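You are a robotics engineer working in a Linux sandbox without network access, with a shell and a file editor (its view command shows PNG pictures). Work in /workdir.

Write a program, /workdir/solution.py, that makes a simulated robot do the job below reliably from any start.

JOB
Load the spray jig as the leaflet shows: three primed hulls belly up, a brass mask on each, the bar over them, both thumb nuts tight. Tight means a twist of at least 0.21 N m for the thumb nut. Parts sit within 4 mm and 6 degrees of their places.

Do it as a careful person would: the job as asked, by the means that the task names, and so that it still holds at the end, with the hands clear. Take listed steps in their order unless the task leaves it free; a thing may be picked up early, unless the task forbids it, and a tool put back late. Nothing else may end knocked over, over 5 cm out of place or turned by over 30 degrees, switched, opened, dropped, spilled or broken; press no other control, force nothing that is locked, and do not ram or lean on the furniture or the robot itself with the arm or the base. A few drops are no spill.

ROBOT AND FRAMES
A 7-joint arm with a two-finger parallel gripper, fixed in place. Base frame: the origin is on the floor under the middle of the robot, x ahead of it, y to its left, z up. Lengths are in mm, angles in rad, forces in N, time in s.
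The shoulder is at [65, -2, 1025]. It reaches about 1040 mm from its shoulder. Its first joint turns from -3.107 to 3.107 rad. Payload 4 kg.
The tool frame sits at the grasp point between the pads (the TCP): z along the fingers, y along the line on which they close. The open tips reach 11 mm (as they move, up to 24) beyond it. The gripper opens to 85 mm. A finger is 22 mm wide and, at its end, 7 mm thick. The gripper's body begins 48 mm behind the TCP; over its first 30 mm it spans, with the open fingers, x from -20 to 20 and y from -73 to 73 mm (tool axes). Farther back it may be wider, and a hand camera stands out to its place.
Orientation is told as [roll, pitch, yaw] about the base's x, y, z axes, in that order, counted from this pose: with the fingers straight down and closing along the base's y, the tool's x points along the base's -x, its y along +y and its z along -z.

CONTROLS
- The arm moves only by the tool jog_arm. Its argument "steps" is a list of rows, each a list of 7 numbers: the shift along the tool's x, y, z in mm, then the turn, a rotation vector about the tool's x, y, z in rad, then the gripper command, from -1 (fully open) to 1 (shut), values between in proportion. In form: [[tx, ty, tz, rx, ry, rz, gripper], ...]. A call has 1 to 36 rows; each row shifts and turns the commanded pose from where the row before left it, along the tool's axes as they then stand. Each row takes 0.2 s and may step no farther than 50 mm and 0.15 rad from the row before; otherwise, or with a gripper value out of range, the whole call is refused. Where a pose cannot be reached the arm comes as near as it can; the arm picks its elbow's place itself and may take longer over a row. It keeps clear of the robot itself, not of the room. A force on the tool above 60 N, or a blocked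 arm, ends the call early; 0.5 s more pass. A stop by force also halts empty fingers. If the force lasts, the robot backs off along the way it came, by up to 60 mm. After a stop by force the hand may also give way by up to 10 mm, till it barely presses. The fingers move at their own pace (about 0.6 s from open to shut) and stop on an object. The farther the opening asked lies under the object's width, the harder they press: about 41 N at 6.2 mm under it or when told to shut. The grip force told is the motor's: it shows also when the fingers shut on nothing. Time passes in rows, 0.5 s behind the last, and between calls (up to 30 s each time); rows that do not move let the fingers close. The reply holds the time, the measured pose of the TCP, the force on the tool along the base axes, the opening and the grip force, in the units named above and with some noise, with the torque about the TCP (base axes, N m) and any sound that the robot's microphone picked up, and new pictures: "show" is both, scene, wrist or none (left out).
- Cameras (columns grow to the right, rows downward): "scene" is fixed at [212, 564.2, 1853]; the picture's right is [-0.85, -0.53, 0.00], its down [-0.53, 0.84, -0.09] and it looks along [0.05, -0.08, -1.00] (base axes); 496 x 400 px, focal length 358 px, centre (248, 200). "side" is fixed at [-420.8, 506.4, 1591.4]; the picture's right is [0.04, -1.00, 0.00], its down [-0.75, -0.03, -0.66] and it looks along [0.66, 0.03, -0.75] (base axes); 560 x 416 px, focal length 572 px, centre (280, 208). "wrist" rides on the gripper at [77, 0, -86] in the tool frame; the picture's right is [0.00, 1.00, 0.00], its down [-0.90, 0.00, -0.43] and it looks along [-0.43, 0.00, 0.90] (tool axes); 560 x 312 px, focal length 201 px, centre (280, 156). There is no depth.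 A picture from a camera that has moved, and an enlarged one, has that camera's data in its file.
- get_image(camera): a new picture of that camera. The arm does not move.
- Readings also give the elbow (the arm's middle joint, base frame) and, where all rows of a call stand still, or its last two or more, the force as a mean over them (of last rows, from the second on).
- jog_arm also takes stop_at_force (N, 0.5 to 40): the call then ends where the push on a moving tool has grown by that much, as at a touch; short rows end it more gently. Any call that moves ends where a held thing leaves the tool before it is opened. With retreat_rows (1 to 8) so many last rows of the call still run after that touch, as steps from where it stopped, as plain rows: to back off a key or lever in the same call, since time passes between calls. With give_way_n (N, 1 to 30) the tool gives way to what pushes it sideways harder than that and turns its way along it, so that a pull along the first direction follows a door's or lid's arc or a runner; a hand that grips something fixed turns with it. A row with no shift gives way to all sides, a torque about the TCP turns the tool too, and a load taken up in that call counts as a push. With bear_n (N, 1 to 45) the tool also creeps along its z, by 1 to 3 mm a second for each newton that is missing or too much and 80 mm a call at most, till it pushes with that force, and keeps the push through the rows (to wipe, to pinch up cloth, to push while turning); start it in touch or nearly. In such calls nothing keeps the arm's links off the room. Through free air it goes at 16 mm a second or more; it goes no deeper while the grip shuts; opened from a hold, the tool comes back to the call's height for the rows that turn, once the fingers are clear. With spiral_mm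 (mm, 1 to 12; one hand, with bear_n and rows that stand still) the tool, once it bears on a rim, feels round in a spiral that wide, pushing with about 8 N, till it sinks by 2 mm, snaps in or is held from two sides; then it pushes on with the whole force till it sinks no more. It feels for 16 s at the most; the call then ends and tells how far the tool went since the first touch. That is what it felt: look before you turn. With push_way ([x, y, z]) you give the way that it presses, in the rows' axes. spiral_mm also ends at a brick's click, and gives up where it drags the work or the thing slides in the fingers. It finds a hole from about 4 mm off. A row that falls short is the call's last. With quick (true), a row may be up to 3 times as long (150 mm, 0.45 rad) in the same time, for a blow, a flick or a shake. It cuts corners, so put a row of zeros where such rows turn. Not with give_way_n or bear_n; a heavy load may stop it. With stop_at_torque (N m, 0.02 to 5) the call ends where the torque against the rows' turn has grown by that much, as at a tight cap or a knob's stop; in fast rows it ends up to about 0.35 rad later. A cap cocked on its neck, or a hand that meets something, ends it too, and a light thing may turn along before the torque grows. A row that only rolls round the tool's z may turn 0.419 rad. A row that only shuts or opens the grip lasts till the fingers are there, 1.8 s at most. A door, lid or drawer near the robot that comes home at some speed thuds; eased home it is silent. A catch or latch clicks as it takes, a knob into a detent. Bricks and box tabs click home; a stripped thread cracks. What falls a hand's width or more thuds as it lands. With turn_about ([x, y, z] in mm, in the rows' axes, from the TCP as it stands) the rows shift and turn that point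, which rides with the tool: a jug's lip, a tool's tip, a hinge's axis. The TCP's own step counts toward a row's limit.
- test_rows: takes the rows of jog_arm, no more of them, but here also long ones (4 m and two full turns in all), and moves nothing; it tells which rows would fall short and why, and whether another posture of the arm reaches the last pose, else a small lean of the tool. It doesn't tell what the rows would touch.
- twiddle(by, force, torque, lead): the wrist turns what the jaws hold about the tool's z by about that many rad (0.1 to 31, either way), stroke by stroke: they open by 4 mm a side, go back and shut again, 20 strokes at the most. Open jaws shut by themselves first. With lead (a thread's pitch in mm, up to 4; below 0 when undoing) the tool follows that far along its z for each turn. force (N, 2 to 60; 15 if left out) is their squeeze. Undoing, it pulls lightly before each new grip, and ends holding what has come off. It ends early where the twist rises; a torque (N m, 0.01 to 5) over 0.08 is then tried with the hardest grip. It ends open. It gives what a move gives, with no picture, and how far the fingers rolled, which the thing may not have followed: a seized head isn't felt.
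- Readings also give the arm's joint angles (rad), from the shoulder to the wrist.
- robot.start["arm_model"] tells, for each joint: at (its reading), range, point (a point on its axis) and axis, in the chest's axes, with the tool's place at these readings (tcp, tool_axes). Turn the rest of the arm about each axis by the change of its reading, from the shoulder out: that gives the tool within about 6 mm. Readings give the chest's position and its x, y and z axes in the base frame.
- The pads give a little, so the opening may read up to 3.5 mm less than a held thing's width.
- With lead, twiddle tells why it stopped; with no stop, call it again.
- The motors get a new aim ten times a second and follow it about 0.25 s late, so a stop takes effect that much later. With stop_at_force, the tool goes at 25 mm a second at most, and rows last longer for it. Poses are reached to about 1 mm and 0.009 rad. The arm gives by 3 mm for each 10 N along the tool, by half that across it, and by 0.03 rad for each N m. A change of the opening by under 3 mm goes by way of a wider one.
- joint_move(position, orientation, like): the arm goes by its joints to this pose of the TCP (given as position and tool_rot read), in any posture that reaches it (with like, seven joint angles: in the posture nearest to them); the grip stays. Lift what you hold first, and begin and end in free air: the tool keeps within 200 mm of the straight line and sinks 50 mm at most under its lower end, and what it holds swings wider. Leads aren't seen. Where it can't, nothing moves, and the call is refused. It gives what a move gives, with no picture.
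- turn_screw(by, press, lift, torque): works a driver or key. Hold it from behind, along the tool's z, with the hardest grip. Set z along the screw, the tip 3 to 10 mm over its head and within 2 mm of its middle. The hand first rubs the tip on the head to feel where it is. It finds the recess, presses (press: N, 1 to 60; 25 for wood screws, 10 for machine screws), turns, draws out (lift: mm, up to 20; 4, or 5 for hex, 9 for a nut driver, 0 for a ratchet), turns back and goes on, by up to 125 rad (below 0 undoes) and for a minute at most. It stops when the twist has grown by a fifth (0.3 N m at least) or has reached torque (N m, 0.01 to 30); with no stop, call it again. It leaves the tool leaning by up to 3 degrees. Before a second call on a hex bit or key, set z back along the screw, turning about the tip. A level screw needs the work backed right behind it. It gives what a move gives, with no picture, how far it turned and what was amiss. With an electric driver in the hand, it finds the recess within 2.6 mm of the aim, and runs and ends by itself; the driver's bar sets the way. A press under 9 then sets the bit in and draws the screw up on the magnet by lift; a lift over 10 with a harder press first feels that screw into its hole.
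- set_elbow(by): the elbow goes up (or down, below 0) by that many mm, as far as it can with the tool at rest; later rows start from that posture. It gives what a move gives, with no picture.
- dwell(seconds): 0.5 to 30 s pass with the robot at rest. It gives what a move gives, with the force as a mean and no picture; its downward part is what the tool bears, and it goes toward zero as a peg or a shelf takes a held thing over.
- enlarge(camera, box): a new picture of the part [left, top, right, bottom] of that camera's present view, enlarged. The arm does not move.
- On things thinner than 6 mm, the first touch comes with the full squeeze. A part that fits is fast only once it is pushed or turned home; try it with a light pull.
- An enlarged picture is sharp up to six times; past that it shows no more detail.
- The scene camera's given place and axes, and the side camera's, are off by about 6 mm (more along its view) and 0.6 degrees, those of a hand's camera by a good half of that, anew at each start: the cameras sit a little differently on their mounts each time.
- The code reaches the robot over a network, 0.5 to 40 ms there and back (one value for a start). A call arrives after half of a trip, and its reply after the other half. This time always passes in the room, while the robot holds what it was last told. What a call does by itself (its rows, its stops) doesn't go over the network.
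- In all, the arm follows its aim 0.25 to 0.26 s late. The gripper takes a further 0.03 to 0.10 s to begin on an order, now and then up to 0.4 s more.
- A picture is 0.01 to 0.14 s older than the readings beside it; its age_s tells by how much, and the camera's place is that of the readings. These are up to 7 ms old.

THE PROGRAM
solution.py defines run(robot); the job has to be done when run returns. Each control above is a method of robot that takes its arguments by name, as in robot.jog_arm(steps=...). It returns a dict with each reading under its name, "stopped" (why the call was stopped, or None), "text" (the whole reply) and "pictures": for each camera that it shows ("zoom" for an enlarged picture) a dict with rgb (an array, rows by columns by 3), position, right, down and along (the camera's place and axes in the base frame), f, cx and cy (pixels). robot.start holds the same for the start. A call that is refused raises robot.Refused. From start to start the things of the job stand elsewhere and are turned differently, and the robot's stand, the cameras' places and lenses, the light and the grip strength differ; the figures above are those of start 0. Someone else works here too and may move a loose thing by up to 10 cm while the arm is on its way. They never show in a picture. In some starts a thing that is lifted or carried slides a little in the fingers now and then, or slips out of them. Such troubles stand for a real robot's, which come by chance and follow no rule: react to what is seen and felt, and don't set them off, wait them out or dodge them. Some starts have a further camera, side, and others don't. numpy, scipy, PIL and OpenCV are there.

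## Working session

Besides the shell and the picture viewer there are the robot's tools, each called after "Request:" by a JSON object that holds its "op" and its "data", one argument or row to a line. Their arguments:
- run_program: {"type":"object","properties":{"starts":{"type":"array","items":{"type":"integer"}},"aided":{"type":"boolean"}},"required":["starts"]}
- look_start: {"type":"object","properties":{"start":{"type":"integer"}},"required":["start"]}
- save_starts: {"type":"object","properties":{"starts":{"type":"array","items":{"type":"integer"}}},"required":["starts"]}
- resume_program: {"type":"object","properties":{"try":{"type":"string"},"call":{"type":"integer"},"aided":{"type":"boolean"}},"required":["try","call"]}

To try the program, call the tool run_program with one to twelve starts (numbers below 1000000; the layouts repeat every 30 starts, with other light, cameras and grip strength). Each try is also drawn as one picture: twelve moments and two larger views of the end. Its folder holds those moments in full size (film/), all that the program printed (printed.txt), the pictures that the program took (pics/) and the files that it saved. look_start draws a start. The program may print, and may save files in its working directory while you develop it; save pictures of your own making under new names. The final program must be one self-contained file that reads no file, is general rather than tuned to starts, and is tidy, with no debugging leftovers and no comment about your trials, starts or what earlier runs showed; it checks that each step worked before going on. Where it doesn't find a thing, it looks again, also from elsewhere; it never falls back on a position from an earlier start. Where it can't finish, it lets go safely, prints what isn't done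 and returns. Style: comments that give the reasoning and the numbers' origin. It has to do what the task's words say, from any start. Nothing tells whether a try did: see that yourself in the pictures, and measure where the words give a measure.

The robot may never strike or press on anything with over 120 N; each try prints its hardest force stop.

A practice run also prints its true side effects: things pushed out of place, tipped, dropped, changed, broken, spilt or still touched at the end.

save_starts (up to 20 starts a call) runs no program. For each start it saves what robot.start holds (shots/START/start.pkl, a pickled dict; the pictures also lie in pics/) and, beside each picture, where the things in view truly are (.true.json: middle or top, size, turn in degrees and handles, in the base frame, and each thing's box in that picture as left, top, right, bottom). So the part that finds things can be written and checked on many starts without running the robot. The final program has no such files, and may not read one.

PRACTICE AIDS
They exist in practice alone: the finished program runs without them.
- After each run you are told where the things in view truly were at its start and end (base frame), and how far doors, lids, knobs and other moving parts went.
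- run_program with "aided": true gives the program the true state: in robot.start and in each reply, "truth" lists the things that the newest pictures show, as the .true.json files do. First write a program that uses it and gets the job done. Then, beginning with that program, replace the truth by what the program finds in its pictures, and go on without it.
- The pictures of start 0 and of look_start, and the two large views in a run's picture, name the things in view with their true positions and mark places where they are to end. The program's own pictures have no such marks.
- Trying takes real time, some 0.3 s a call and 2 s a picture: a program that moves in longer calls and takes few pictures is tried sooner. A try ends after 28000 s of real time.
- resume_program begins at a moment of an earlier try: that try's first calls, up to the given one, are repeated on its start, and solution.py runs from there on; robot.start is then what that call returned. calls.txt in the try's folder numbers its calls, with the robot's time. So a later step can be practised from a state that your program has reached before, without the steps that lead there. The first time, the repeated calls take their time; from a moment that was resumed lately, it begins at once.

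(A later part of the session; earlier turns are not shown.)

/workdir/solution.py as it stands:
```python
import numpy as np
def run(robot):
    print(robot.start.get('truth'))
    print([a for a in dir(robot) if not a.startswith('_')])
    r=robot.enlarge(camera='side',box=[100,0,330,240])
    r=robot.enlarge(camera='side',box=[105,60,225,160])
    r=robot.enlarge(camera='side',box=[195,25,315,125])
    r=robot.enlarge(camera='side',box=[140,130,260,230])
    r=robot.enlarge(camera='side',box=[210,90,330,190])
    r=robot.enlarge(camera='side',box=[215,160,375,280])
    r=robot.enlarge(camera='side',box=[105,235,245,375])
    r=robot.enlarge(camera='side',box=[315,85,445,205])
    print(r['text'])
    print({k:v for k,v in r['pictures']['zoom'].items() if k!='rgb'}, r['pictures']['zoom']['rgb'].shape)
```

Request:
{"op": "run_program", "data": {
  "starts": [0],
  "aided": true
}}

```text
start 0: the program ran to its end; ended at 0 s after 8 calls; force stops 0; side effects: none; picture: runs/003_start0/film.png
truly, at the start (base frame, mm): primed hull middle [38.0, 644.0, 749.0], turned 128.0 degrees; brass belly mask middle [641.0, 409.0, 761.0], turned 154.0 degrees; primed hull middle [105.0, 693.0, 749.0], turned -68.0 degrees; brass belly mask middle [488.0, 363.0, 761.0], turned 66.0 degrees; primed hull middle [178.0, 785.0, 749.0], turned -137.0 degrees; brass belly mask middle [528.0, 251.0, 761.0], turned 27.0 degrees; clamp bar middle [198.0, 450.0, 745.0], turned 137.0 degrees; thumb nut middle [315.0, 620.0, 749.0], turned 25.0 degrees; thumb nut middle [381.0, 307.0, 749.0], turned -48.0 degrees
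truly, at the end (base frame, mm): primed hull middle [38.0, 644.0, 749.0], turned 128.0 degrees; brass belly mask middle [641.0, 409.0, 761.0], turned 154.0 degrees; primed hull middle [105.0, 693.0, 749.0], turned -68.0 degrees; brass belly mask middle [488.0, 363.0, 761.0], turned 66.0 degrees; primed hull middle [178.0, 785.0, 749.0], turned -137.0 degrees; brass belly mask middle [528.0, 251.0, 761.0], turned 27.0 degrees; clamp bar middle [198.0, 450.0, 745.0], turned 137.0 degrees; thumb nut middle [315.0, 620.0, 749.0], turned 25.0 degrees; thumb nut middle [381.0, 307.0, 749.0], turned -48.0 degrees
[{'name': 'primed hull', 'centre': [38.0, 644.0, 749.0], 'size': [100.0, 41.0, 18.0], 'yaw': 128.0, 'tilt': 0, 'foot_top_z': [740.0, 758.0]}, {'name': 'brass belly mask', 'centre': [641.0, 409.0, 761.0], 'size': [107.0, 27.0, 43.0], 'yaw': 154.0, 'tilt': 0, 'foot_top_z': [740.0, 783.0]}, {'name': 'primed hull', 'centre': [105.0, 693.0, 749.0], 'size': [100.0, 41.0, 18.0], 'yaw': -68.0, 'tilt': 0, 'foot_top_z': [740.0, 758.0]}, {'name': 'brass belly mask', 'centre': [488.0, 363.0, 761.0], 'size': [107.0, 27.0, 43.0], 'yaw': 66.0, 'tilt': 0, 'foot_top_z': [740.0, 783.0]}, {'name': 'primed hull', 'centre': [178.0, 785.0, 749.0], 'size': [100.0, 41.0, 18.0], 'yaw': -137.0, 'tilt': 0, 'foot_top_z': [740.0, 758.0]}, {'name': 'brass belly mask', 'centre': [528.0, 251.0, 761.0], 'size': [107.0, 27.0, 43.0], 'yaw': 27.0, 'tilt': 0, 'foot_top_z': [740.0, 783.0]}, {'name': 'clamp bar', 'centre': [198.0, 450.0, 745.0], 'size': [262.0, 26.0, 10.0], 'yaw': 137.0, 'tilt': 0, 'foot_top_z': [740.0, 750.0]}, {'name': 'thumb nut', 'centre': [315.0, 620.0, 749.0], 'size': [28.0, 28.0, 18.0], 'yaw': 25.0, 'tilt': 0, 'foot_top_z': [740.0, 758.0]}, {'name': 'thumb nut', 'centre': [381.0,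 307.0, 749.0], 'size': [28.0, 28.0, 18.0], 'yaw': -48.0, 'tilt': 0, 'foot_top_z': [740.0, 758.0]}]
['Refused', 'start']
3.47 times; it has an f, cx and cy of its own
{'position': array([-420.8,  506.4, 1591.4]), 'right': array([ 0.0445, -0.999 ,  0.    ]), 'down': array([-0.7494, -0.0334, -0.6613]), 'along': array([ 0.6607,  0.0294, -0.7501]), 'f': 1981.1, 'cx': -66.7, 'cy': 426.4, 'age_s': 0.086} (416, 560, 3)
```

```bash
cd /workdir; ls -R runs/003_start0; cat > tmp/grid.py <<'E'
import sys,cv2,numpy as np
# usage: grid.py out cols scale files...
out,cols,sc=sys.argv[1],int(sys.argv[2]),float(sys.argv[3])
ims=[cv2.imread(f) for f in sys.argv[4:]]
ims=[cv2.resize(i,None,fx=sc,fy=sc,interpolation=cv2.INTER_CUBIC if sc>1 else cv2.INTER_AREA) for i in ims]
H=max(i.shape[0] for i in ims);W=max(i.shape[1] for i in ims)
rows=(len(ims)+cols-1)//cols
M=np.zeros((rows*H,cols*W,3),np.uint8)
for k,(i,f) in enumerate(zip(ims,sys.argv[4:])):
    cv2.putText(i,f.split('/')[-1][:-4],(3,14),0,0.5,(0,255,255),1)
    M[k//cols*H:k//cols*H+i.shape[0],k%cols*W:k%cols*W+i.shape[1]]=i
cv2.imwrite(out,M)
E
python3 tmp/grid.py tmp/a.png 3 1.15 runs/003_start0/pics/*zoom*.png
```

```text
runs/003_start0:
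calls.txt
film
film.png
pics
printed.txt
solution.py

runs/003_start0/film:
00_0s.png
01_0s.png
02_0s.png
03_0s.png
04_0s.png
05_0s.png
06_0s.png
07_0s.png
08_0s.png
09_0s.png
10_0s.png
11_0s.png

runs/003_start0/pics:
000_scene.json
000_scene.png
000_side.json
000_side.png
000_wrist.json
000_wrist.png
001_zoom.json
001_zoom.png
002_zoom.json
002_zoom.png
003_zoom.json
003_zoom.png
004_zoom.json
004_zoom.png
005_zoom.json
005_zoom.png
006_zoom.json
006_zoom.png
007_zoom.json
007_zoom.png
008_zoom.json
008_zoom.png
```

View /workdir/tmp/a.png

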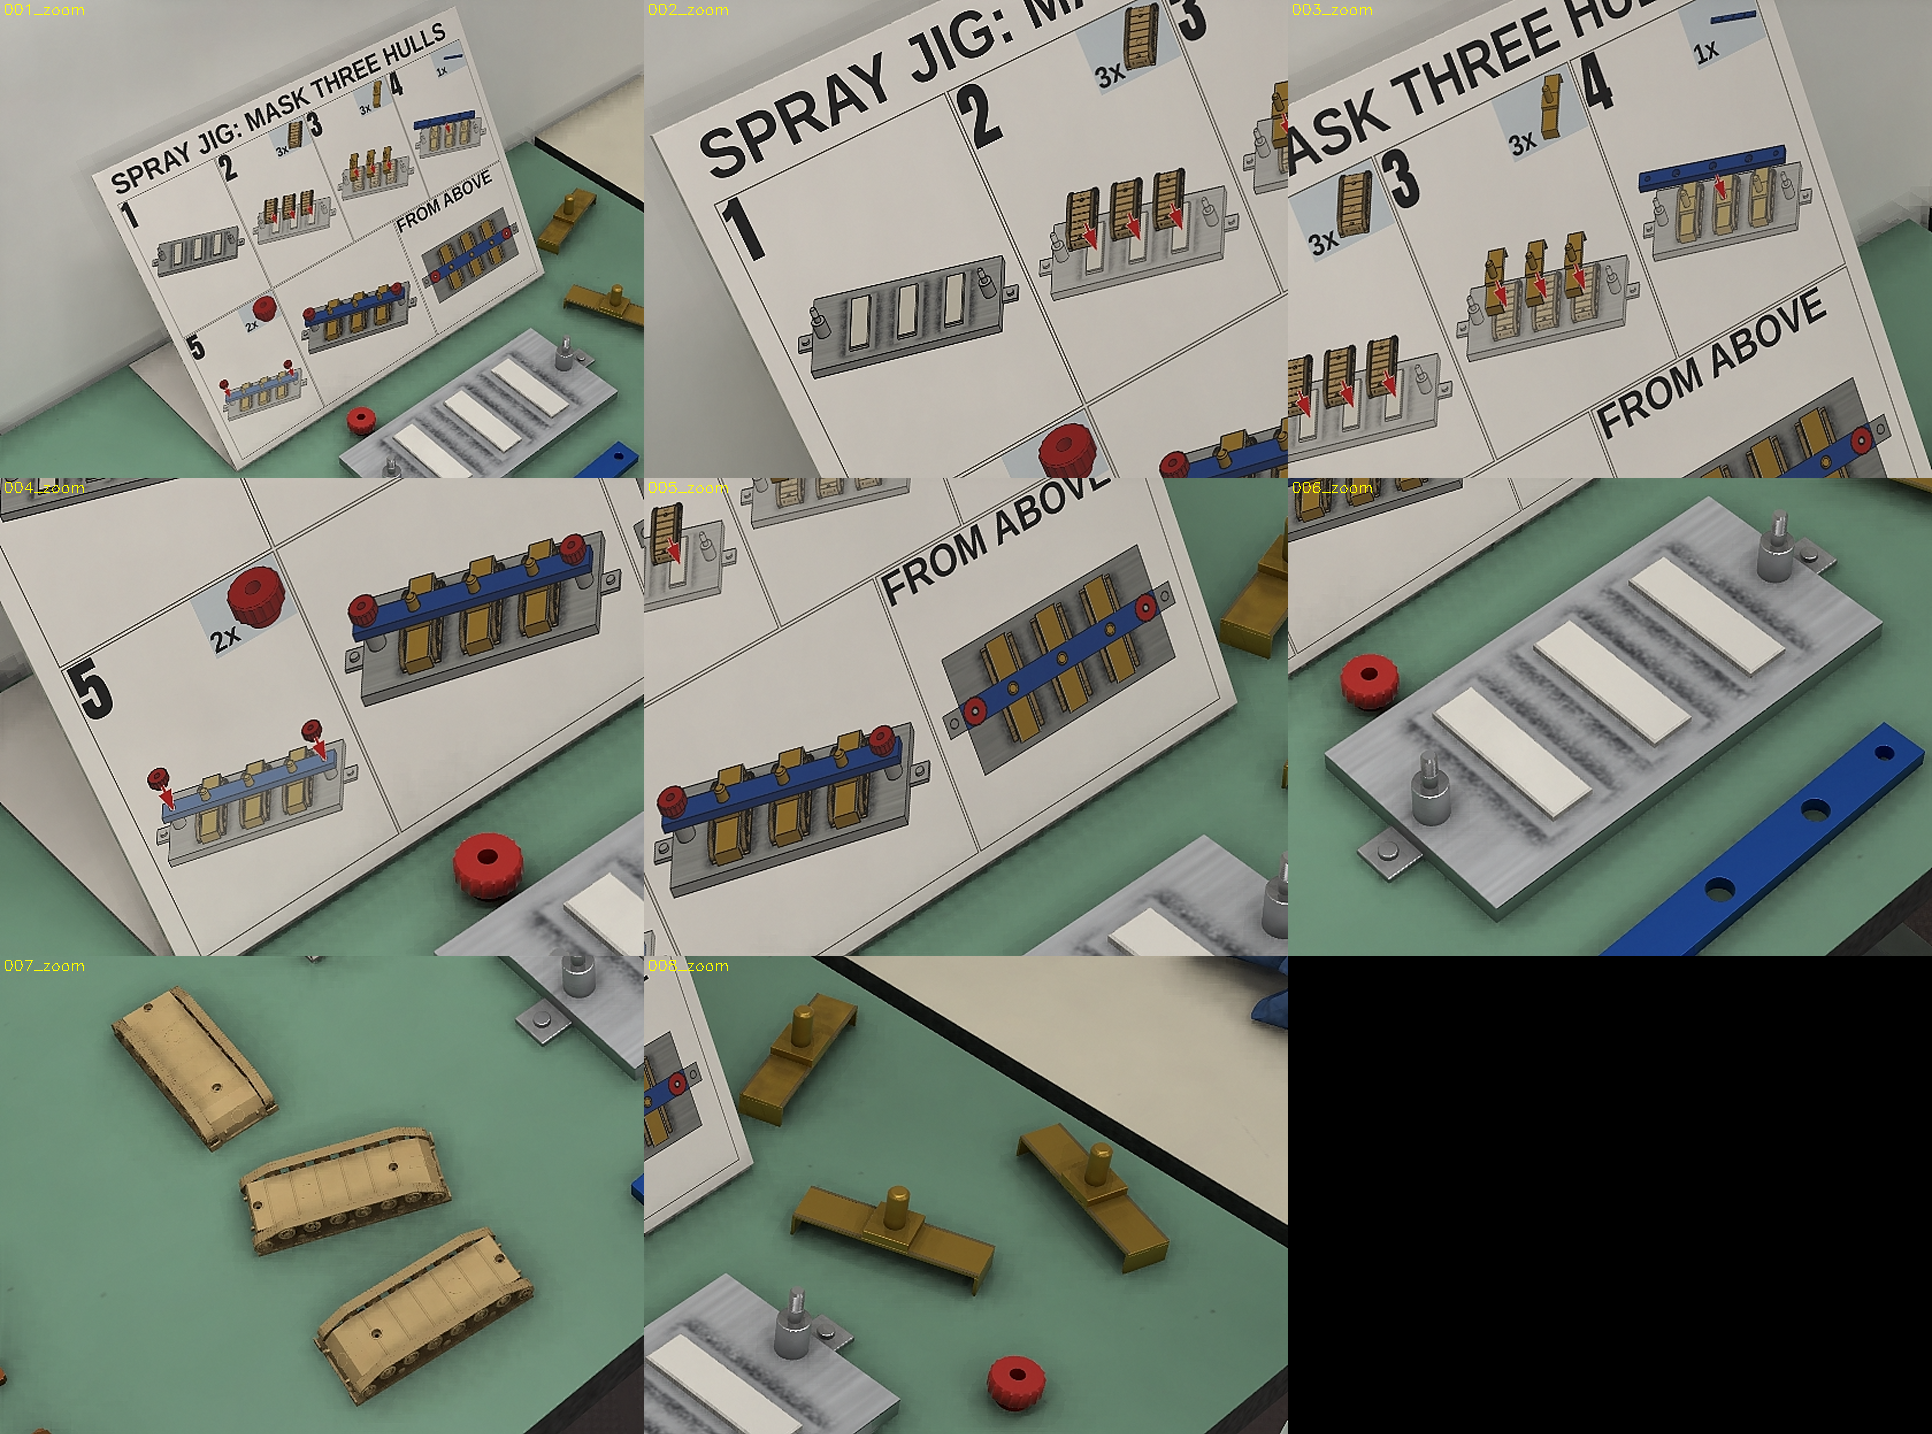

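View /workdir/runs/003_start0/film.png

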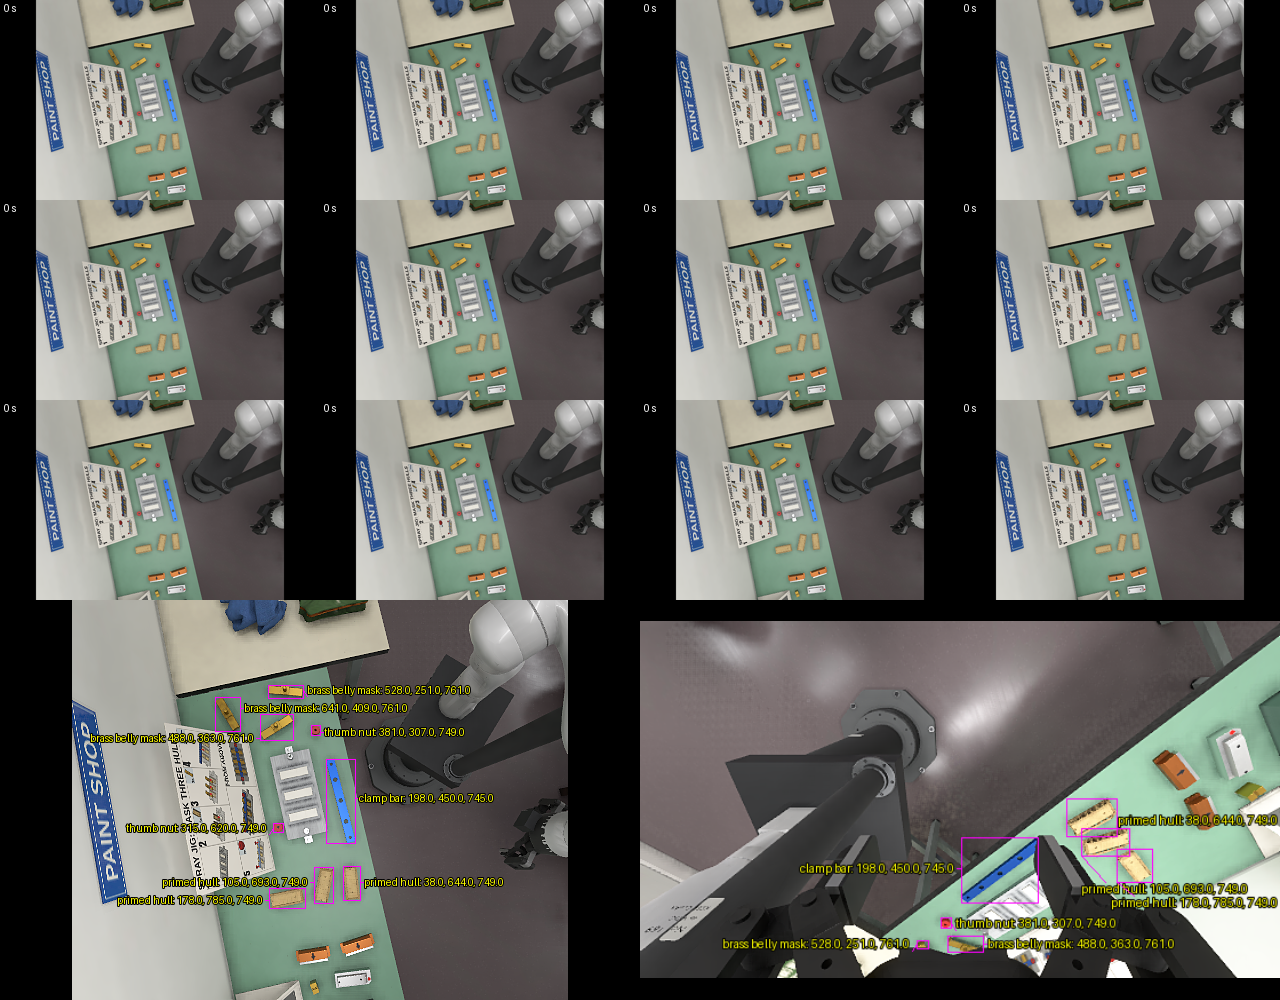

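```bash
cd /workdir; mkdir -p dev; cat > dev/base0.py <<'E'
import numpy as np, pickle, time
from scipy.spatial.transform import Rotation as Rot
R0=np.diag([-1.,1.,-1.])
def rot_of(rpy): return Rot.from_euler('xyz',rpy).as_matrix()@R0
def down(yaw,pitch=0.): return Rot.from_euler('z',yaw).as_matrix()@Rot.from_euler('y',pitch).as_matrix()@R0
class Arm:
    def __init__(s,robot):
        s.r=robot; s.grip=-1.; s.take(robot.start); s.log=[]
    def take(s,r):
        s.last=r; s.p=np.array(r['position'],float); s.R=rot_of(r['tool_rot']); return r
    def rows(s,p,R,step=40,turn=.14,p0=None,Rs=None):
        p0=s.p if p0 is None else p0; Rs=s.R if Rs is None else Rs
        rv=Rot.from_matrix(Rs.T@R).as_rotvec(); d=np.array(p,float)-p0
        n=max(1,int(np.ceil(max(np.linalg.norm(d)/step,np.linalg.norm(rv)/turn))))
        out=[]
        for i in range(n):
            Ri=Rs@Rot.from_rotvec(rv*i/n).as_matrix()
            out.append([float(x) for x in (*(Ri.T@d/n),*(rv/n),s.grip)])
        return out
    def go(s,p,R=None,step=40,**k):
        R=s.R if R is None else R
        rows=s.rows(p,R,step)
        for i in range(0,len(rows),36):
            r=s.take(s.r.jog_arm(steps=rows[i:i+36],**k))
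            if r['stopped']: print('STOP',r['stopped']); break
        print('go',np.round(p,1),'err',np.round(s.p-p,2),np.round(Rot.from_matrix(s.R@R.T).as_rotvec(),4),'q',r['joint angles'],'t',r['t'],'F',r['ft_force'])
        return r
    def setgrip(s,g):
        s.grip=g; r=s.take(s.r.jog_arm(steps=[[0,0,0,0,0,0,g]])); print('grip',g,r['width'],r['grip_force'],r['position']); return r
    def pic(s,box=None,cam='wrist',tag=''):
        r=s.r.get_image(camera=cam) if box is None else s.r.enlarge(camera=cam,box=[int(b) for b in box])
        pc=r['pictures'][cam if box is None else 'zoom']
        s.log.append(dict(tag=tag,pic=pc,p=s.p.copy(),R=s.R.copy(),cam=cam))
        return pc
    def zoom(s,P,half,tag=''):
        c=s.p+s.R@[77.7,0,-86.7]; right=s.R@[0,1,0]; dn=s.R@[-.9026,0,-.4304]; al=s.R@[-.4304,0,.9026]
        d=np.array(P)-c; z=d@al; u=280+201*d@right/z; v=156+201*d@dn/z
        h=min(max(201*half/z,26),156); w=h*560/312
        u=np.clip(u,w,560-w); v=np.clip(v,h,312-h)
        return s.pic([round(u-w),round(v-h),round(u+w),round(v+h)],tag=tag)
    def save(s): pickle.dump(s.log,open('log.pkl','wb'))
E
python3 - <<'E'
import pickle,numpy as np
for i in range(6):
    s=pickle.load(open(f'shots/{i}/start.pkl','rb'))
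    w=s['pictures']['wrist'];print(w['position']-s['position'],w['right'],w['along'],s['joint angles'])
s=pickle.load(open('shots/0/start.pkl','rb'));c=s['pictures']['scene']
def bp(u,v,z):
    d=c['along']+c['right']*(u-c['cx'])/c['f']+c['down']*(v-c['cy'])/c['f'];return c['position']+d*(z-c['position'][2])/d[2]
print(bp(226,193,755),bp(218,156,770),bp(234,231,770),bp(175,137,740),bp(202,272,740))
E
cat dev/base0.py - > solution.py <<'E'
def run(robot):
    a=Arm(robot)
    J=np.array([292.,503.,755]); y=np.radians(44)
    n=np.array([np.cos(y),np.sin(y),0]); t=np.array([-n[1],n[0],0])
    a.go(J+[0,0,300]-n*30,down(y)); a.pic()
    a.go(J+[0,0,150]+n*10,down(y)); a.pic(); a.zoom(J,85)
    a.go(J+[0,0,150]+n*10,down(y))
    a.go(J+[0,0,150]+n*10,down(y))
    print(a.last['text'])
    # leaflet
    a.go(J+[0,0,200]+n*20+t*45,down(y,-.75)); a.pic()
    for b in ([200,30,360,120],[200,90,360,180]): a.pic(b)
    a.go(J+[0,0,200]+n*20,down(y))
    H=np.array([105,693,755.]); 
    a.go(H+[0,0,150],down(y)); a.pic()
    yh=np.radians(-68+180)
    a.go(H+[0,0,70],down(yh)); a.pic(); a.zoom(H,60)
    a.go(H+[0,0,70]+np.array([np.cos(yh),np.sin(yh),0])*70,down(yh)); a.pic(); a.zoom(H,60)
    a.save()
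E
```

```text
[-77.7  -0.2  86.7] [-1.5e-03  1.0e+00 -2.0e-04] [ 4.304e-01  4.000e-04 -9.026e-01] [1.276, 0.522, -1.389, 1.398, 0.513, 1.63, 0.538]
[-76.6  -0.5  85.8] [-1.6e-03  1.0e+00  1.0e-04] [ 4.288e-01  8.000e-04 -9.034e-01] [-0.117, 0.192, -0.717, 1.604, 0.127, 1.395, 2.529]
[-76.9   0.8  86.5] [ 0.0013  1.     -0.0011] [ 0.4303 -0.0015 -0.9026] [0.675, 0.298, -0.098, 1.655, 0.031, 1.189, 2.361]
[-77.4   0.   86.5] [ 3.e-04  1.e+00 -9.e-04] [ 4.295e-01 -9.000e-04 -9.031e-01] [1.363, 0.337, -0.075, 1.426, 0.024, 1.379, 1.703]
[-77.1   0.4  86.4] [-5.e-04  1.e+00 -0.e+00] [ 4.293e-01  3.000e-04 -9.032e-01] [1.459, 0.131, -0.026, 1.569, 0.003, 1.442, 1.656]
[-76.5  -0.6  86.4] [-0.002   1.      0.0028] [ 0.4303  0.0034 -0.9027] [-0.061, 0.302, -0.623, 1.58, 0.18, 1.319, 2.557]
[333.11148376 498.58517714 755.        ] [413.38141647 416.04626745 770.        ] [249.43364527 583.92506701 770.        ] [567.26254278 432.67322874 740.        ] [266.7954935  742.34259212 740.        ]
```

Request:
{"op": "run_program", "data": {
  "starts": [0],
  "aided": true
}}

```text
start 0: the program ran to its end; ended at 15 s after 20 calls; force stops 0; side effects: none; picture: runs/004_start0/film.png
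truly, at the start (base frame, mm): primed hull middle [38.0, 644.0, 749.0], turned 128.0 degrees; brass belly mask middle [641.0, 409.0, 761.0], turned 154.0 degrees; primed hull middle [105.0, 693.0, 749.0], turned -68.0 degrees; brass belly mask middle [488.0, 363.0, 761.0], turned 66.0 degrees; primed hull middle [178.0, 785.0, 749.0], turned -137.0 degrees; brass belly mask middle [528.0, 251.0, 761.0], turned 27.0 degrees; clamp bar middle [198.0, 450.0, 745.0], turned 137.0 degrees; thumb nut middle [315.0, 620.0, 749.0], turned 25.0 degrees; thumb nut middle [381.0, 307.0, 749.0], turned -48.0 degrees
truly, at the end (base frame, mm): primed hull middle [38.0, 644.0, 749.0], turned 128.0 degrees; brass belly mask middle [641.0, 409.0, 761.0], turned 154.0 degrees; primed hull middle [105.0, 693.0, 749.0], turned -68.0 degrees; brass belly mask middle [488.0, 363.0, 761.0], turned 66.0 degrees; primed hull middle [178.0, 785.0, 749.0], turned -137.0 degrees; brass belly mask middle [528.0, 251.0, 761.0], turned 27.0 degrees; clamp bar middle [198.0, 450.0, 745.0], turned 137.0 degrees; thumb nut middle [315.0, 620.0, 749.0], turned 25.0 degrees; thumb nut middle [381.0, 307.0, 749.0], turned -48.0 degrees; side slide middle [-73.0, 787.0, 750.0], turned -40.0 degrees; side slide middle [23.0, 883.0, 750.0], turned -49.0 degrees; hull core insert middle [-110.0, 873.0, 756.0], turned 129.0 degrees; brass gate block middle [-28.0, 955.0, 753.0], turned -35.0 degrees; spray jig leaflet middle [469.0, 653.0, 873.0], turned -45.0 degrees
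go [ 270.4  482.2 1055. ] err [ 0.58 -0.16 -1.3 ] [-0.0034  0.0064  0.    ] q [0.628, 0.963, -1.588, 1.084, 1.019, 1.855, 2.11] t 2.9 F [0.0, 0.5, 0.9]
go [299.2 509.9 905. ] err [0.71 2.65 1.8 ] [-0.0001 -0.0071  0.    ] q [0.611, 1.136, -1.421, 1.236, 1.121, 1.581, 2.094] t 4.3 F [-0.3, 0.5, -0.6]
go [299.2 509.9 905. ] err [ 0.21 -0.45 -0.3 ] [0.005  0.0049 0.0001] q [0.595, 1.14, -1.426, 1.25, 1.114, 1.573, 2.093] t 5.0 F [-0.2, -0.3, 0.6]
go [299.2 509.9 905. ] err [ 0.11 -0.35 -0.6 ] [-0.0001 -0.0071  0.    ] q [0.602, 1.136, -1.419, 1.253, 1.119, 1.574, 2.087] t 5.8 F [2.0, -0.1, 0.9]
t: 5.8
position: [299.3, 509.6, 904.4]
tool_rot: [-0.005, -0.005, 0.768]
ft_force: [2.0, -0.1, 0.9]
torque: [0.03, -0.02, 0.01]
width: 85.5
grip_force: 0.1
joint angles: [0.602, 1.136, -1.419, 1.253, 1.119, 1.574, 2.087]
elbow: [375.9, 205.2, 1206.0]
joints allow a turn about the tool's z of: [6.283, -1.047]
chest position: [0.1, -0.0, 1024.7]
chest axes: [[1.0, 0.0, 0.0], [0.0, 1.0, 0.0], [0.0, 0.0, 1.0]]
go [275.1 549.3 955. ] err [-1.73 -0.56  0.6 ] [-0.0015  0.0069 -0.0025] q [0.654, 0.876, -1.304, 1.868, 1.721, 1.255, 1.326] t 7.5 F [0.1, 0.0, 0.1]
go [306.4 516.9 955. ] err [ 0.51  0.11 -0.2 ] [ 0.0049 -0.0022  0.0031] q [0.632, 1.07, -1.414, 1.124, 1.058, 1.651, 2.176] t 9.4 F [0.5, 0.4, -0.7]
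go [105. 693. 905.] err [ 0.8 -0.1 -0.7] [-0.005  -0.0049 -0.0019] q [1.361, 1.264, -1.22, 0.375, 1.14, 1.737, 2.192] t 11.4 F [0.0, -0.2, 0.7]
go [105. 693. 825.] err [ 0.8 -1.1 12.1] [ 0.0008  0.0044 -0.1798] q [1.279, 1.45, -1.731, 0.569, 1.639, 1.758, 3.065] t 13.8 F [-0.3, -0.1, 0.3]
go [ 78.8 757.9 825. ] err [ 25.82 -65.    11.8 ] [ 0.0013  0.0025 -0.1798] q [1.286, 1.449, -1.728, 0.56, 1.637, 1.756, 3.067] t 14.6 F [0.4, 0.1, 0.8]
```

```bash
cd /workdir; ls runs/004_start0 runs/004_start0/pics; cat runs/004_start0/calls.txt | cut -c1-150 | head -8; python3 tmp/grid.py tmp/a.png 3 1.15 runs/004_start0/pics/0{0[1-9],1?,2?}_*.png
```

```text
runs/004_start0:
calls.txt
film
film.png
log.pkl
pics
printed.txt
solution.py

runs/004_start0/pics:
000_scene.json
000_scene.png
000_side.json
000_side.png
000_wrist.json
000_wrist.png
002_wrist.json
002_wrist.png
004_wrist.json
004_wrist.png
005_zoom.json
005_zoom.png
010_wrist.json
010_wrist.png
011_zoom.json
011_zoom.png
012_zoom.json
012_zoom.png
016_wrist.json
016_wrist.png
018_wrist.json
018_wrist.png
019_zoom.json
019_zoom.png
021_wrist.json
021_wrist.png
022_zoom.json
022_zoom.png
1 2.9 s jog_arm
2 2.9 s get_image
3 4.3 s jog_arm
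4 4.3 s get_image
5 4.3 s enlarge
6 5.0 s jog_arm
7 5.8 s jog_arm
8 7.5 s jog_arm
```

View /workdir/tmp/a.png

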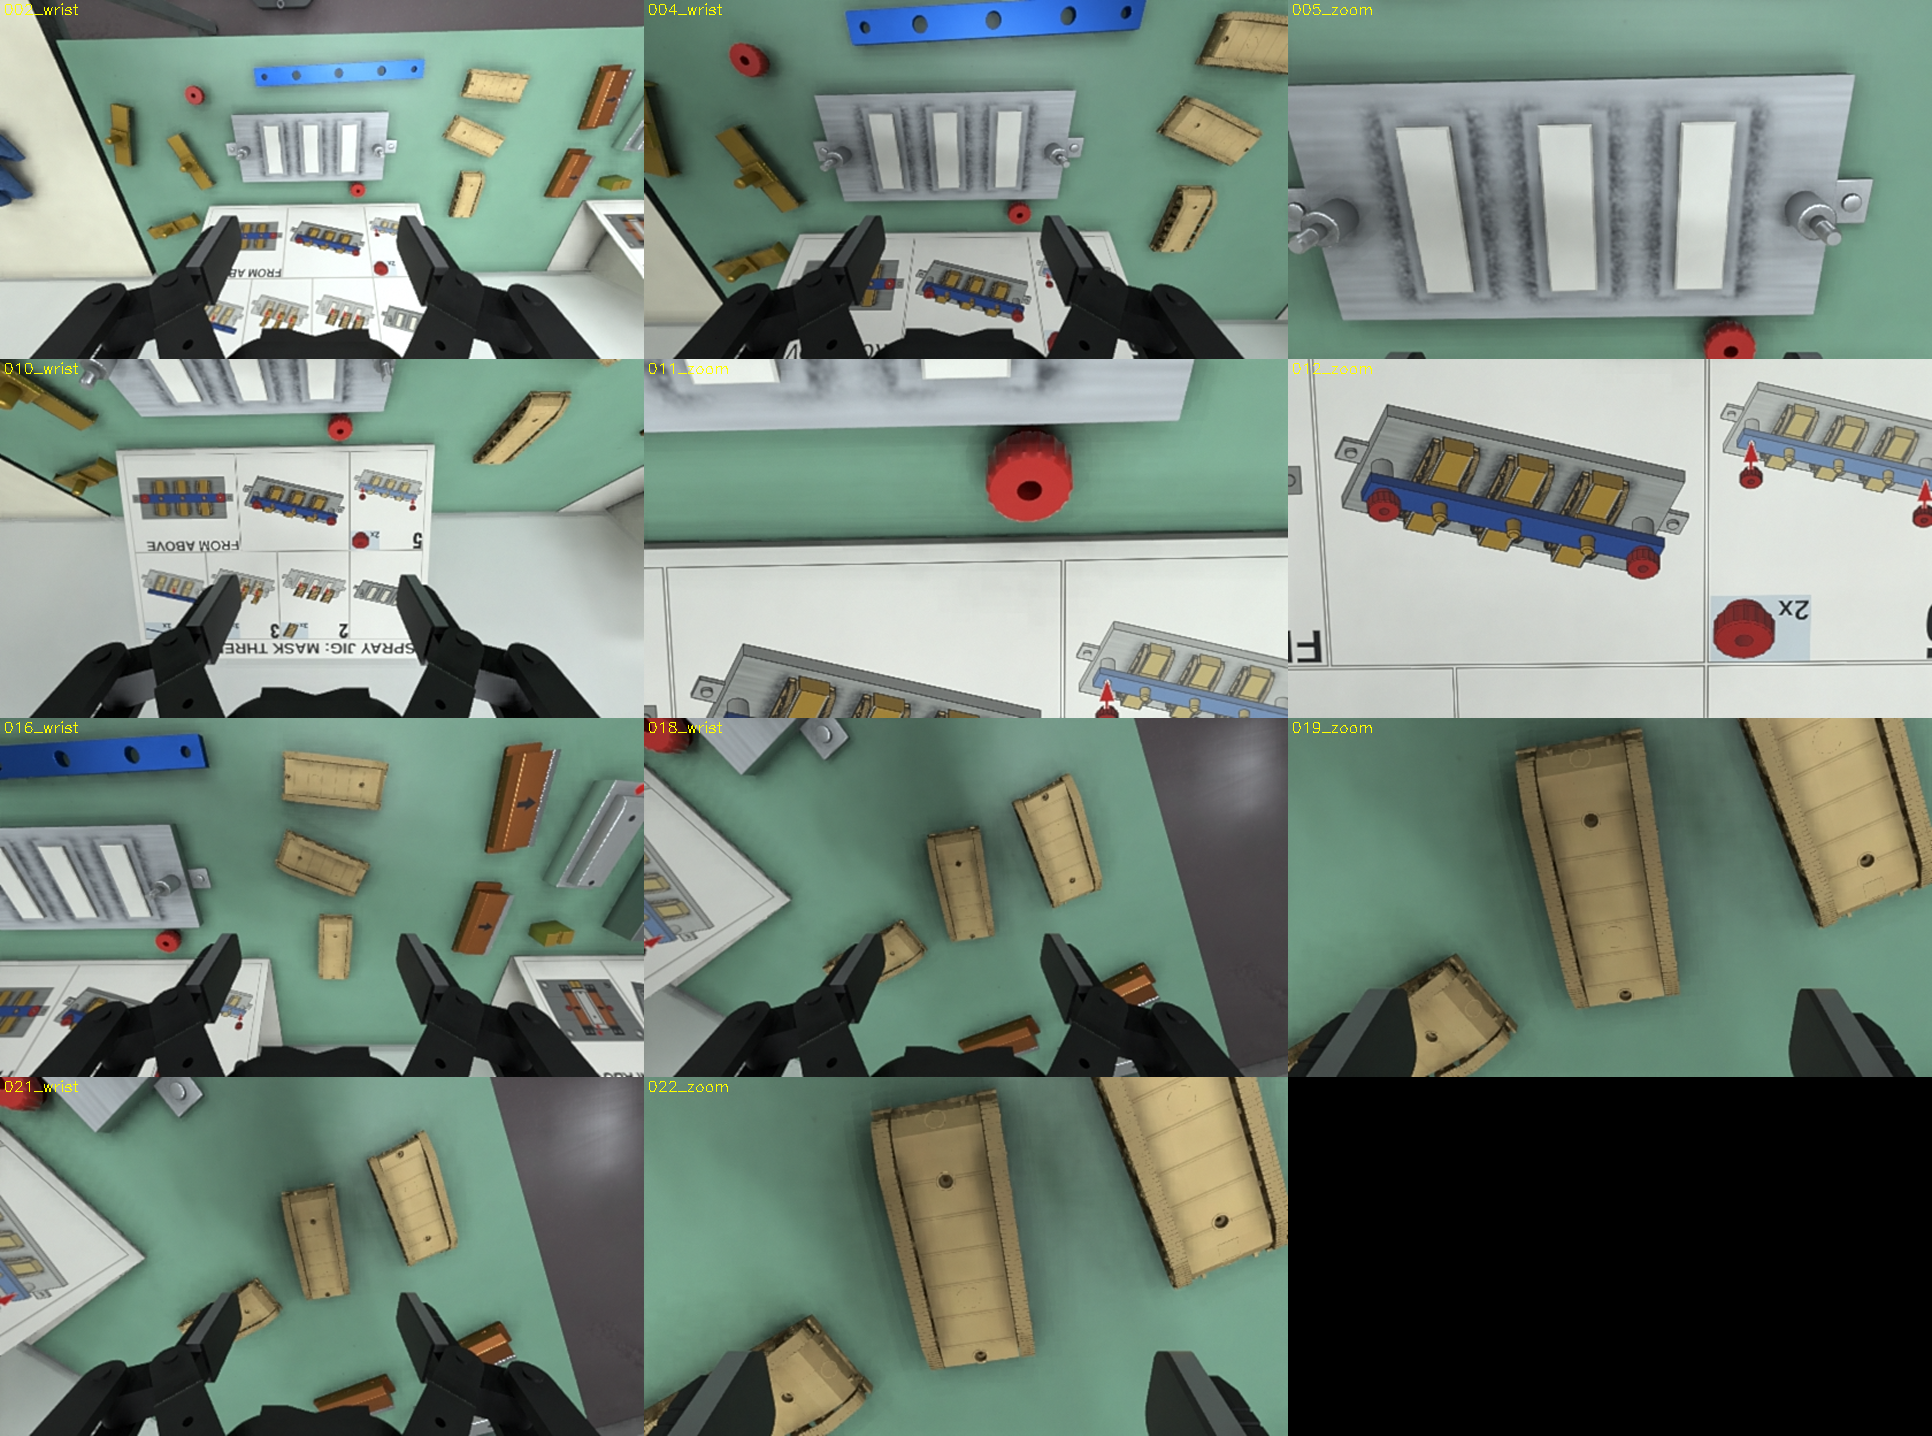

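```bash
cd /workdir; cat dev/base0.py - > solution.py <<'E'
def run(robot):
    a=Arm(robot)
    J=np.array([331.,498.,755]); y=np.radians(45)
    n=np.array([np.cos(y),np.sin(y),0]); t=np.array([-n[1],n[0],0]); Z=np.array([0,0,1.])
    a.go(J+[0,0,300]-n*30,down(y))
    L=np.array([469,653,873.]); up=n*.53+Z*.848
    a.go(J+[0,0,200]+n*75+t*45,down(y,-.9)); a.pic()
    a.zoom(L+t*45+up*45,45,'l2'); a.zoom(L-t*45+up*45,45,'l3'); a.zoom(L-t*125-up*85,45,'l6')
    a.go(J+[0,0,200]+n*20,down(y))
    for dy,dz,off in ((0,130,40*n),(0,60,n*30),(-1.57,70,-t*100),(-1.57,70,t*60),(-3.14,110,-n*50),(-.7,70,-t*70+n*30),(.6,70,t*100+n*30)):
        if dy==.6: a.go(J+[0,0,110],down(y))
        a.go(J+Z*dz+off,down(y+dy)); a.pic(tag='jig')
        a.zoom(J+t*115+Z*20,40,'s1'); a.zoom(J-t*115+Z*20,40,'s2'); a.zoom(J,60,'pads')
    a.save()
E
```

```text
(no output)
```

Request:
{"op": "run_program", "data": {
  "starts": [0]
}}

```text
start 0: the program ran to its end; ended at 26 s after 43 calls; force stops 0; side effects: none; picture: runs/005_start0/film.png
truly, at the start (base frame, mm): primed hull middle [38.0, 644.0, 749.0], turned 128.0 degrees; brass belly mask middle [641.0, 409.0, 761.0], turned 154.0 degrees; primed hull middle [105.0, 693.0, 749.0], turned -68.0 degrees; brass belly mask middle [488.0, 363.0, 761.0], turned 66.0 degrees; primed hull middle [178.0, 785.0, 749.0], turned -137.0 degrees; brass belly mask middle [528.0, 251.0, 761.0], turned 27.0 degrees; clamp bar middle [198.0, 450.0, 745.0], turned 137.0 degrees; thumb nut middle [315.0, 620.0, 749.0], turned 25.0 degrees; thumb nut middle [381.0, 307.0, 749.0], turned -48.0 degrees
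truly, at the end (base frame, mm): primed hull middle [38.0, 644.0, 749.0], turned 128.0 degrees; brass belly mask middle [641.0, 409.0, 761.0], turned 154.0 degrees; primed hull middle [105.0, 693.0, 749.0], turned -68.0 degrees; brass belly mask middle [488.0, 363.0, 761.0], turned 66.0 degrees; primed hull middle [178.0, 785.0, 749.0], turned -137.0 degrees; brass belly mask middle [528.0, 251.0, 761.0], turned 27.0 degrees; clamp bar middle [198.0, 450.0, 745.0], turned 137.0 degrees; thumb nut middle [315.0, 620.0, 749.0], turned 25.0 degrees; thumb nut middle [381.0, 307.0, 749.0], turned -48.0 degrees; spray jig leaflet middle [469.0, 653.0, 873.0], turned -45.0 degrees; side slide middle [23.0, 883.0, 750.0], turned -49.0 degrees; side slide middle [-73.0, 787.0, 750.0], turned -40.0 degrees
go [ 309.8  476.8 1055. ] err [-1.09 -0.19 -0.3 ] [ 0.0028 -0.     -0.0014] q [0.585, 0.983, -1.602, 1.04, 1.061, 1.876, 2.21] t 3.7 F [-0.1, 0.4, 1.0]
go [352.2 582.9 955. ] err [ 2.19  0.85 -0.2 ] [0.0009 0.0009 0.0032] q [0.595, 0.906, -1.161, 1.838, 1.976, 1.108, 1.299] t 6.5 F [0.6, 0.0, 0.1]
go [345.1 512.1 955. ] err [-1.74 -0.84  0.9 ] [-0.0042  0.0014 -0.0004] q [0.611, 1.054, -1.337, 1.052, 1.012, 1.644, 2.306] t 8.5 F [0.6, -0.1, -1.3]
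go [359.3 526.3 885. ] err [ 1.12  0.02 -1.  ] [-0.0028 -0.0014 -0.0024] q [0.616, 1.166, -1.3, 1.068, 1.089, 1.55, 2.304] t 9.4 F [-0.6, 0.0, -0.2]
go [352.2 519.2 815. ] err [-0.01 -0.31  0.8 ] [ 0.005   0.0021 -0.0014] q [0.579, 1.243, -1.269, 1.204, 1.15, 1.417, 2.224] t 10.6 F [0.1, -0.1, 0.4]
go [401.7 427.3 825. ] err [ 0.19  1.11 -0.1 ] [0.0028 0.     0.0006] q [0.386, 1.063, -1.073, 1.41, 0.951, 1.229, 0.803] t 13.6 F [-0.3, -0.4, 0.2]
go [288.6 540.4 825. ] err [-1.57 -0.33  1.1 ] [-0.0064 -0.0035  0.0006] q [0.737, 1.105, -1.035, 1.232, 0.93, 1.293, 0.614] t 15.0 F [-0.1, -0.1, -1.4]
go [295.6 462.6 865. ] err [ 1.16 -0.84 -2.6 ] [ 0.0028 -0.     -0.0034] q [0.667, 0.815, -0.77, 1.496, 0.611, 1.079, -0.787] t 18.1 F [-0.3, 0.2, -0.2]
go [401.7 469.7 825. ] err [-0.01  0.58  0.8 ] [-0.0006  0.007   0.0086] q [0.454, 1.182, -1.21, 1.253, 1.073, 1.377, 1.651] t 22.3 F [0.0, -1.0, 0.3]
go [331. 498. 865.] err [ 0.   0.9 -0.8] [ 0.0028 -0.0042  0.0006] q [0.55, 1.155, -1.323, 1.288, 1.108, 1.466, 2.166] t 23.9 F [0.1, 0.8, -0.6]
go [281.5 589.9 825. ] err [ 1.   -0.52 -0.6 ] [-0.0033 -0.0065 -0.0034] q [0.805, 1.293, -1.321, 1.014, 1.21, 1.518, 2.751] t 25.4 F [0.4, 0.1, 0.0]
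```

```bash
cd /workdir; cat > tmp/lg.py <<'E'
import sys,pickle,cv2,numpy as np
# lg.py run cols scale idx...
L=pickle.load(open(f'runs/{sys.argv[1]}/log.pkl','rb')); cols=int(sys.argv[2]); sc=float(sys.argv[3])
idx=[int(i) for i in sys.argv[4:]] or range(len(L))
ims=[]
for i in idx:
    im=L[i]['pic']['rgb'][...,::-1]
    if L[i]['tag'].startswith('l'): im=im[::-1,::-1]
    im=cv2.resize(im,None,fx=sc,fy=sc,interpolation=cv2.INTER_CUBIC if sc>=1 else cv2.INTER_AREA)
    cv2.putText(im,f"{i} {L[i]['tag']}",(3,14),0,0.5,(0,255,255),1); ims.append(im)
H=max(i.shape[0] for i in ims);W=max(i.shape[1] for i in ims)
M=np.zeros(((len(ims)+cols-1)//cols*H,cols*W,3),np.uint8)
for k,i in enumerate(ims): M[k//cols*H:k//cols*H+i.shape[0],k%cols*W:k%cols*W+i.shape[1]]=i
cv2.imwrite('tmp/a.png',M)
E
python3 tmp/lg.py 005_start0 3 1.1 1 2 3 8 9 11 12 14 15 16 17 19
```

```text
(no output)
```

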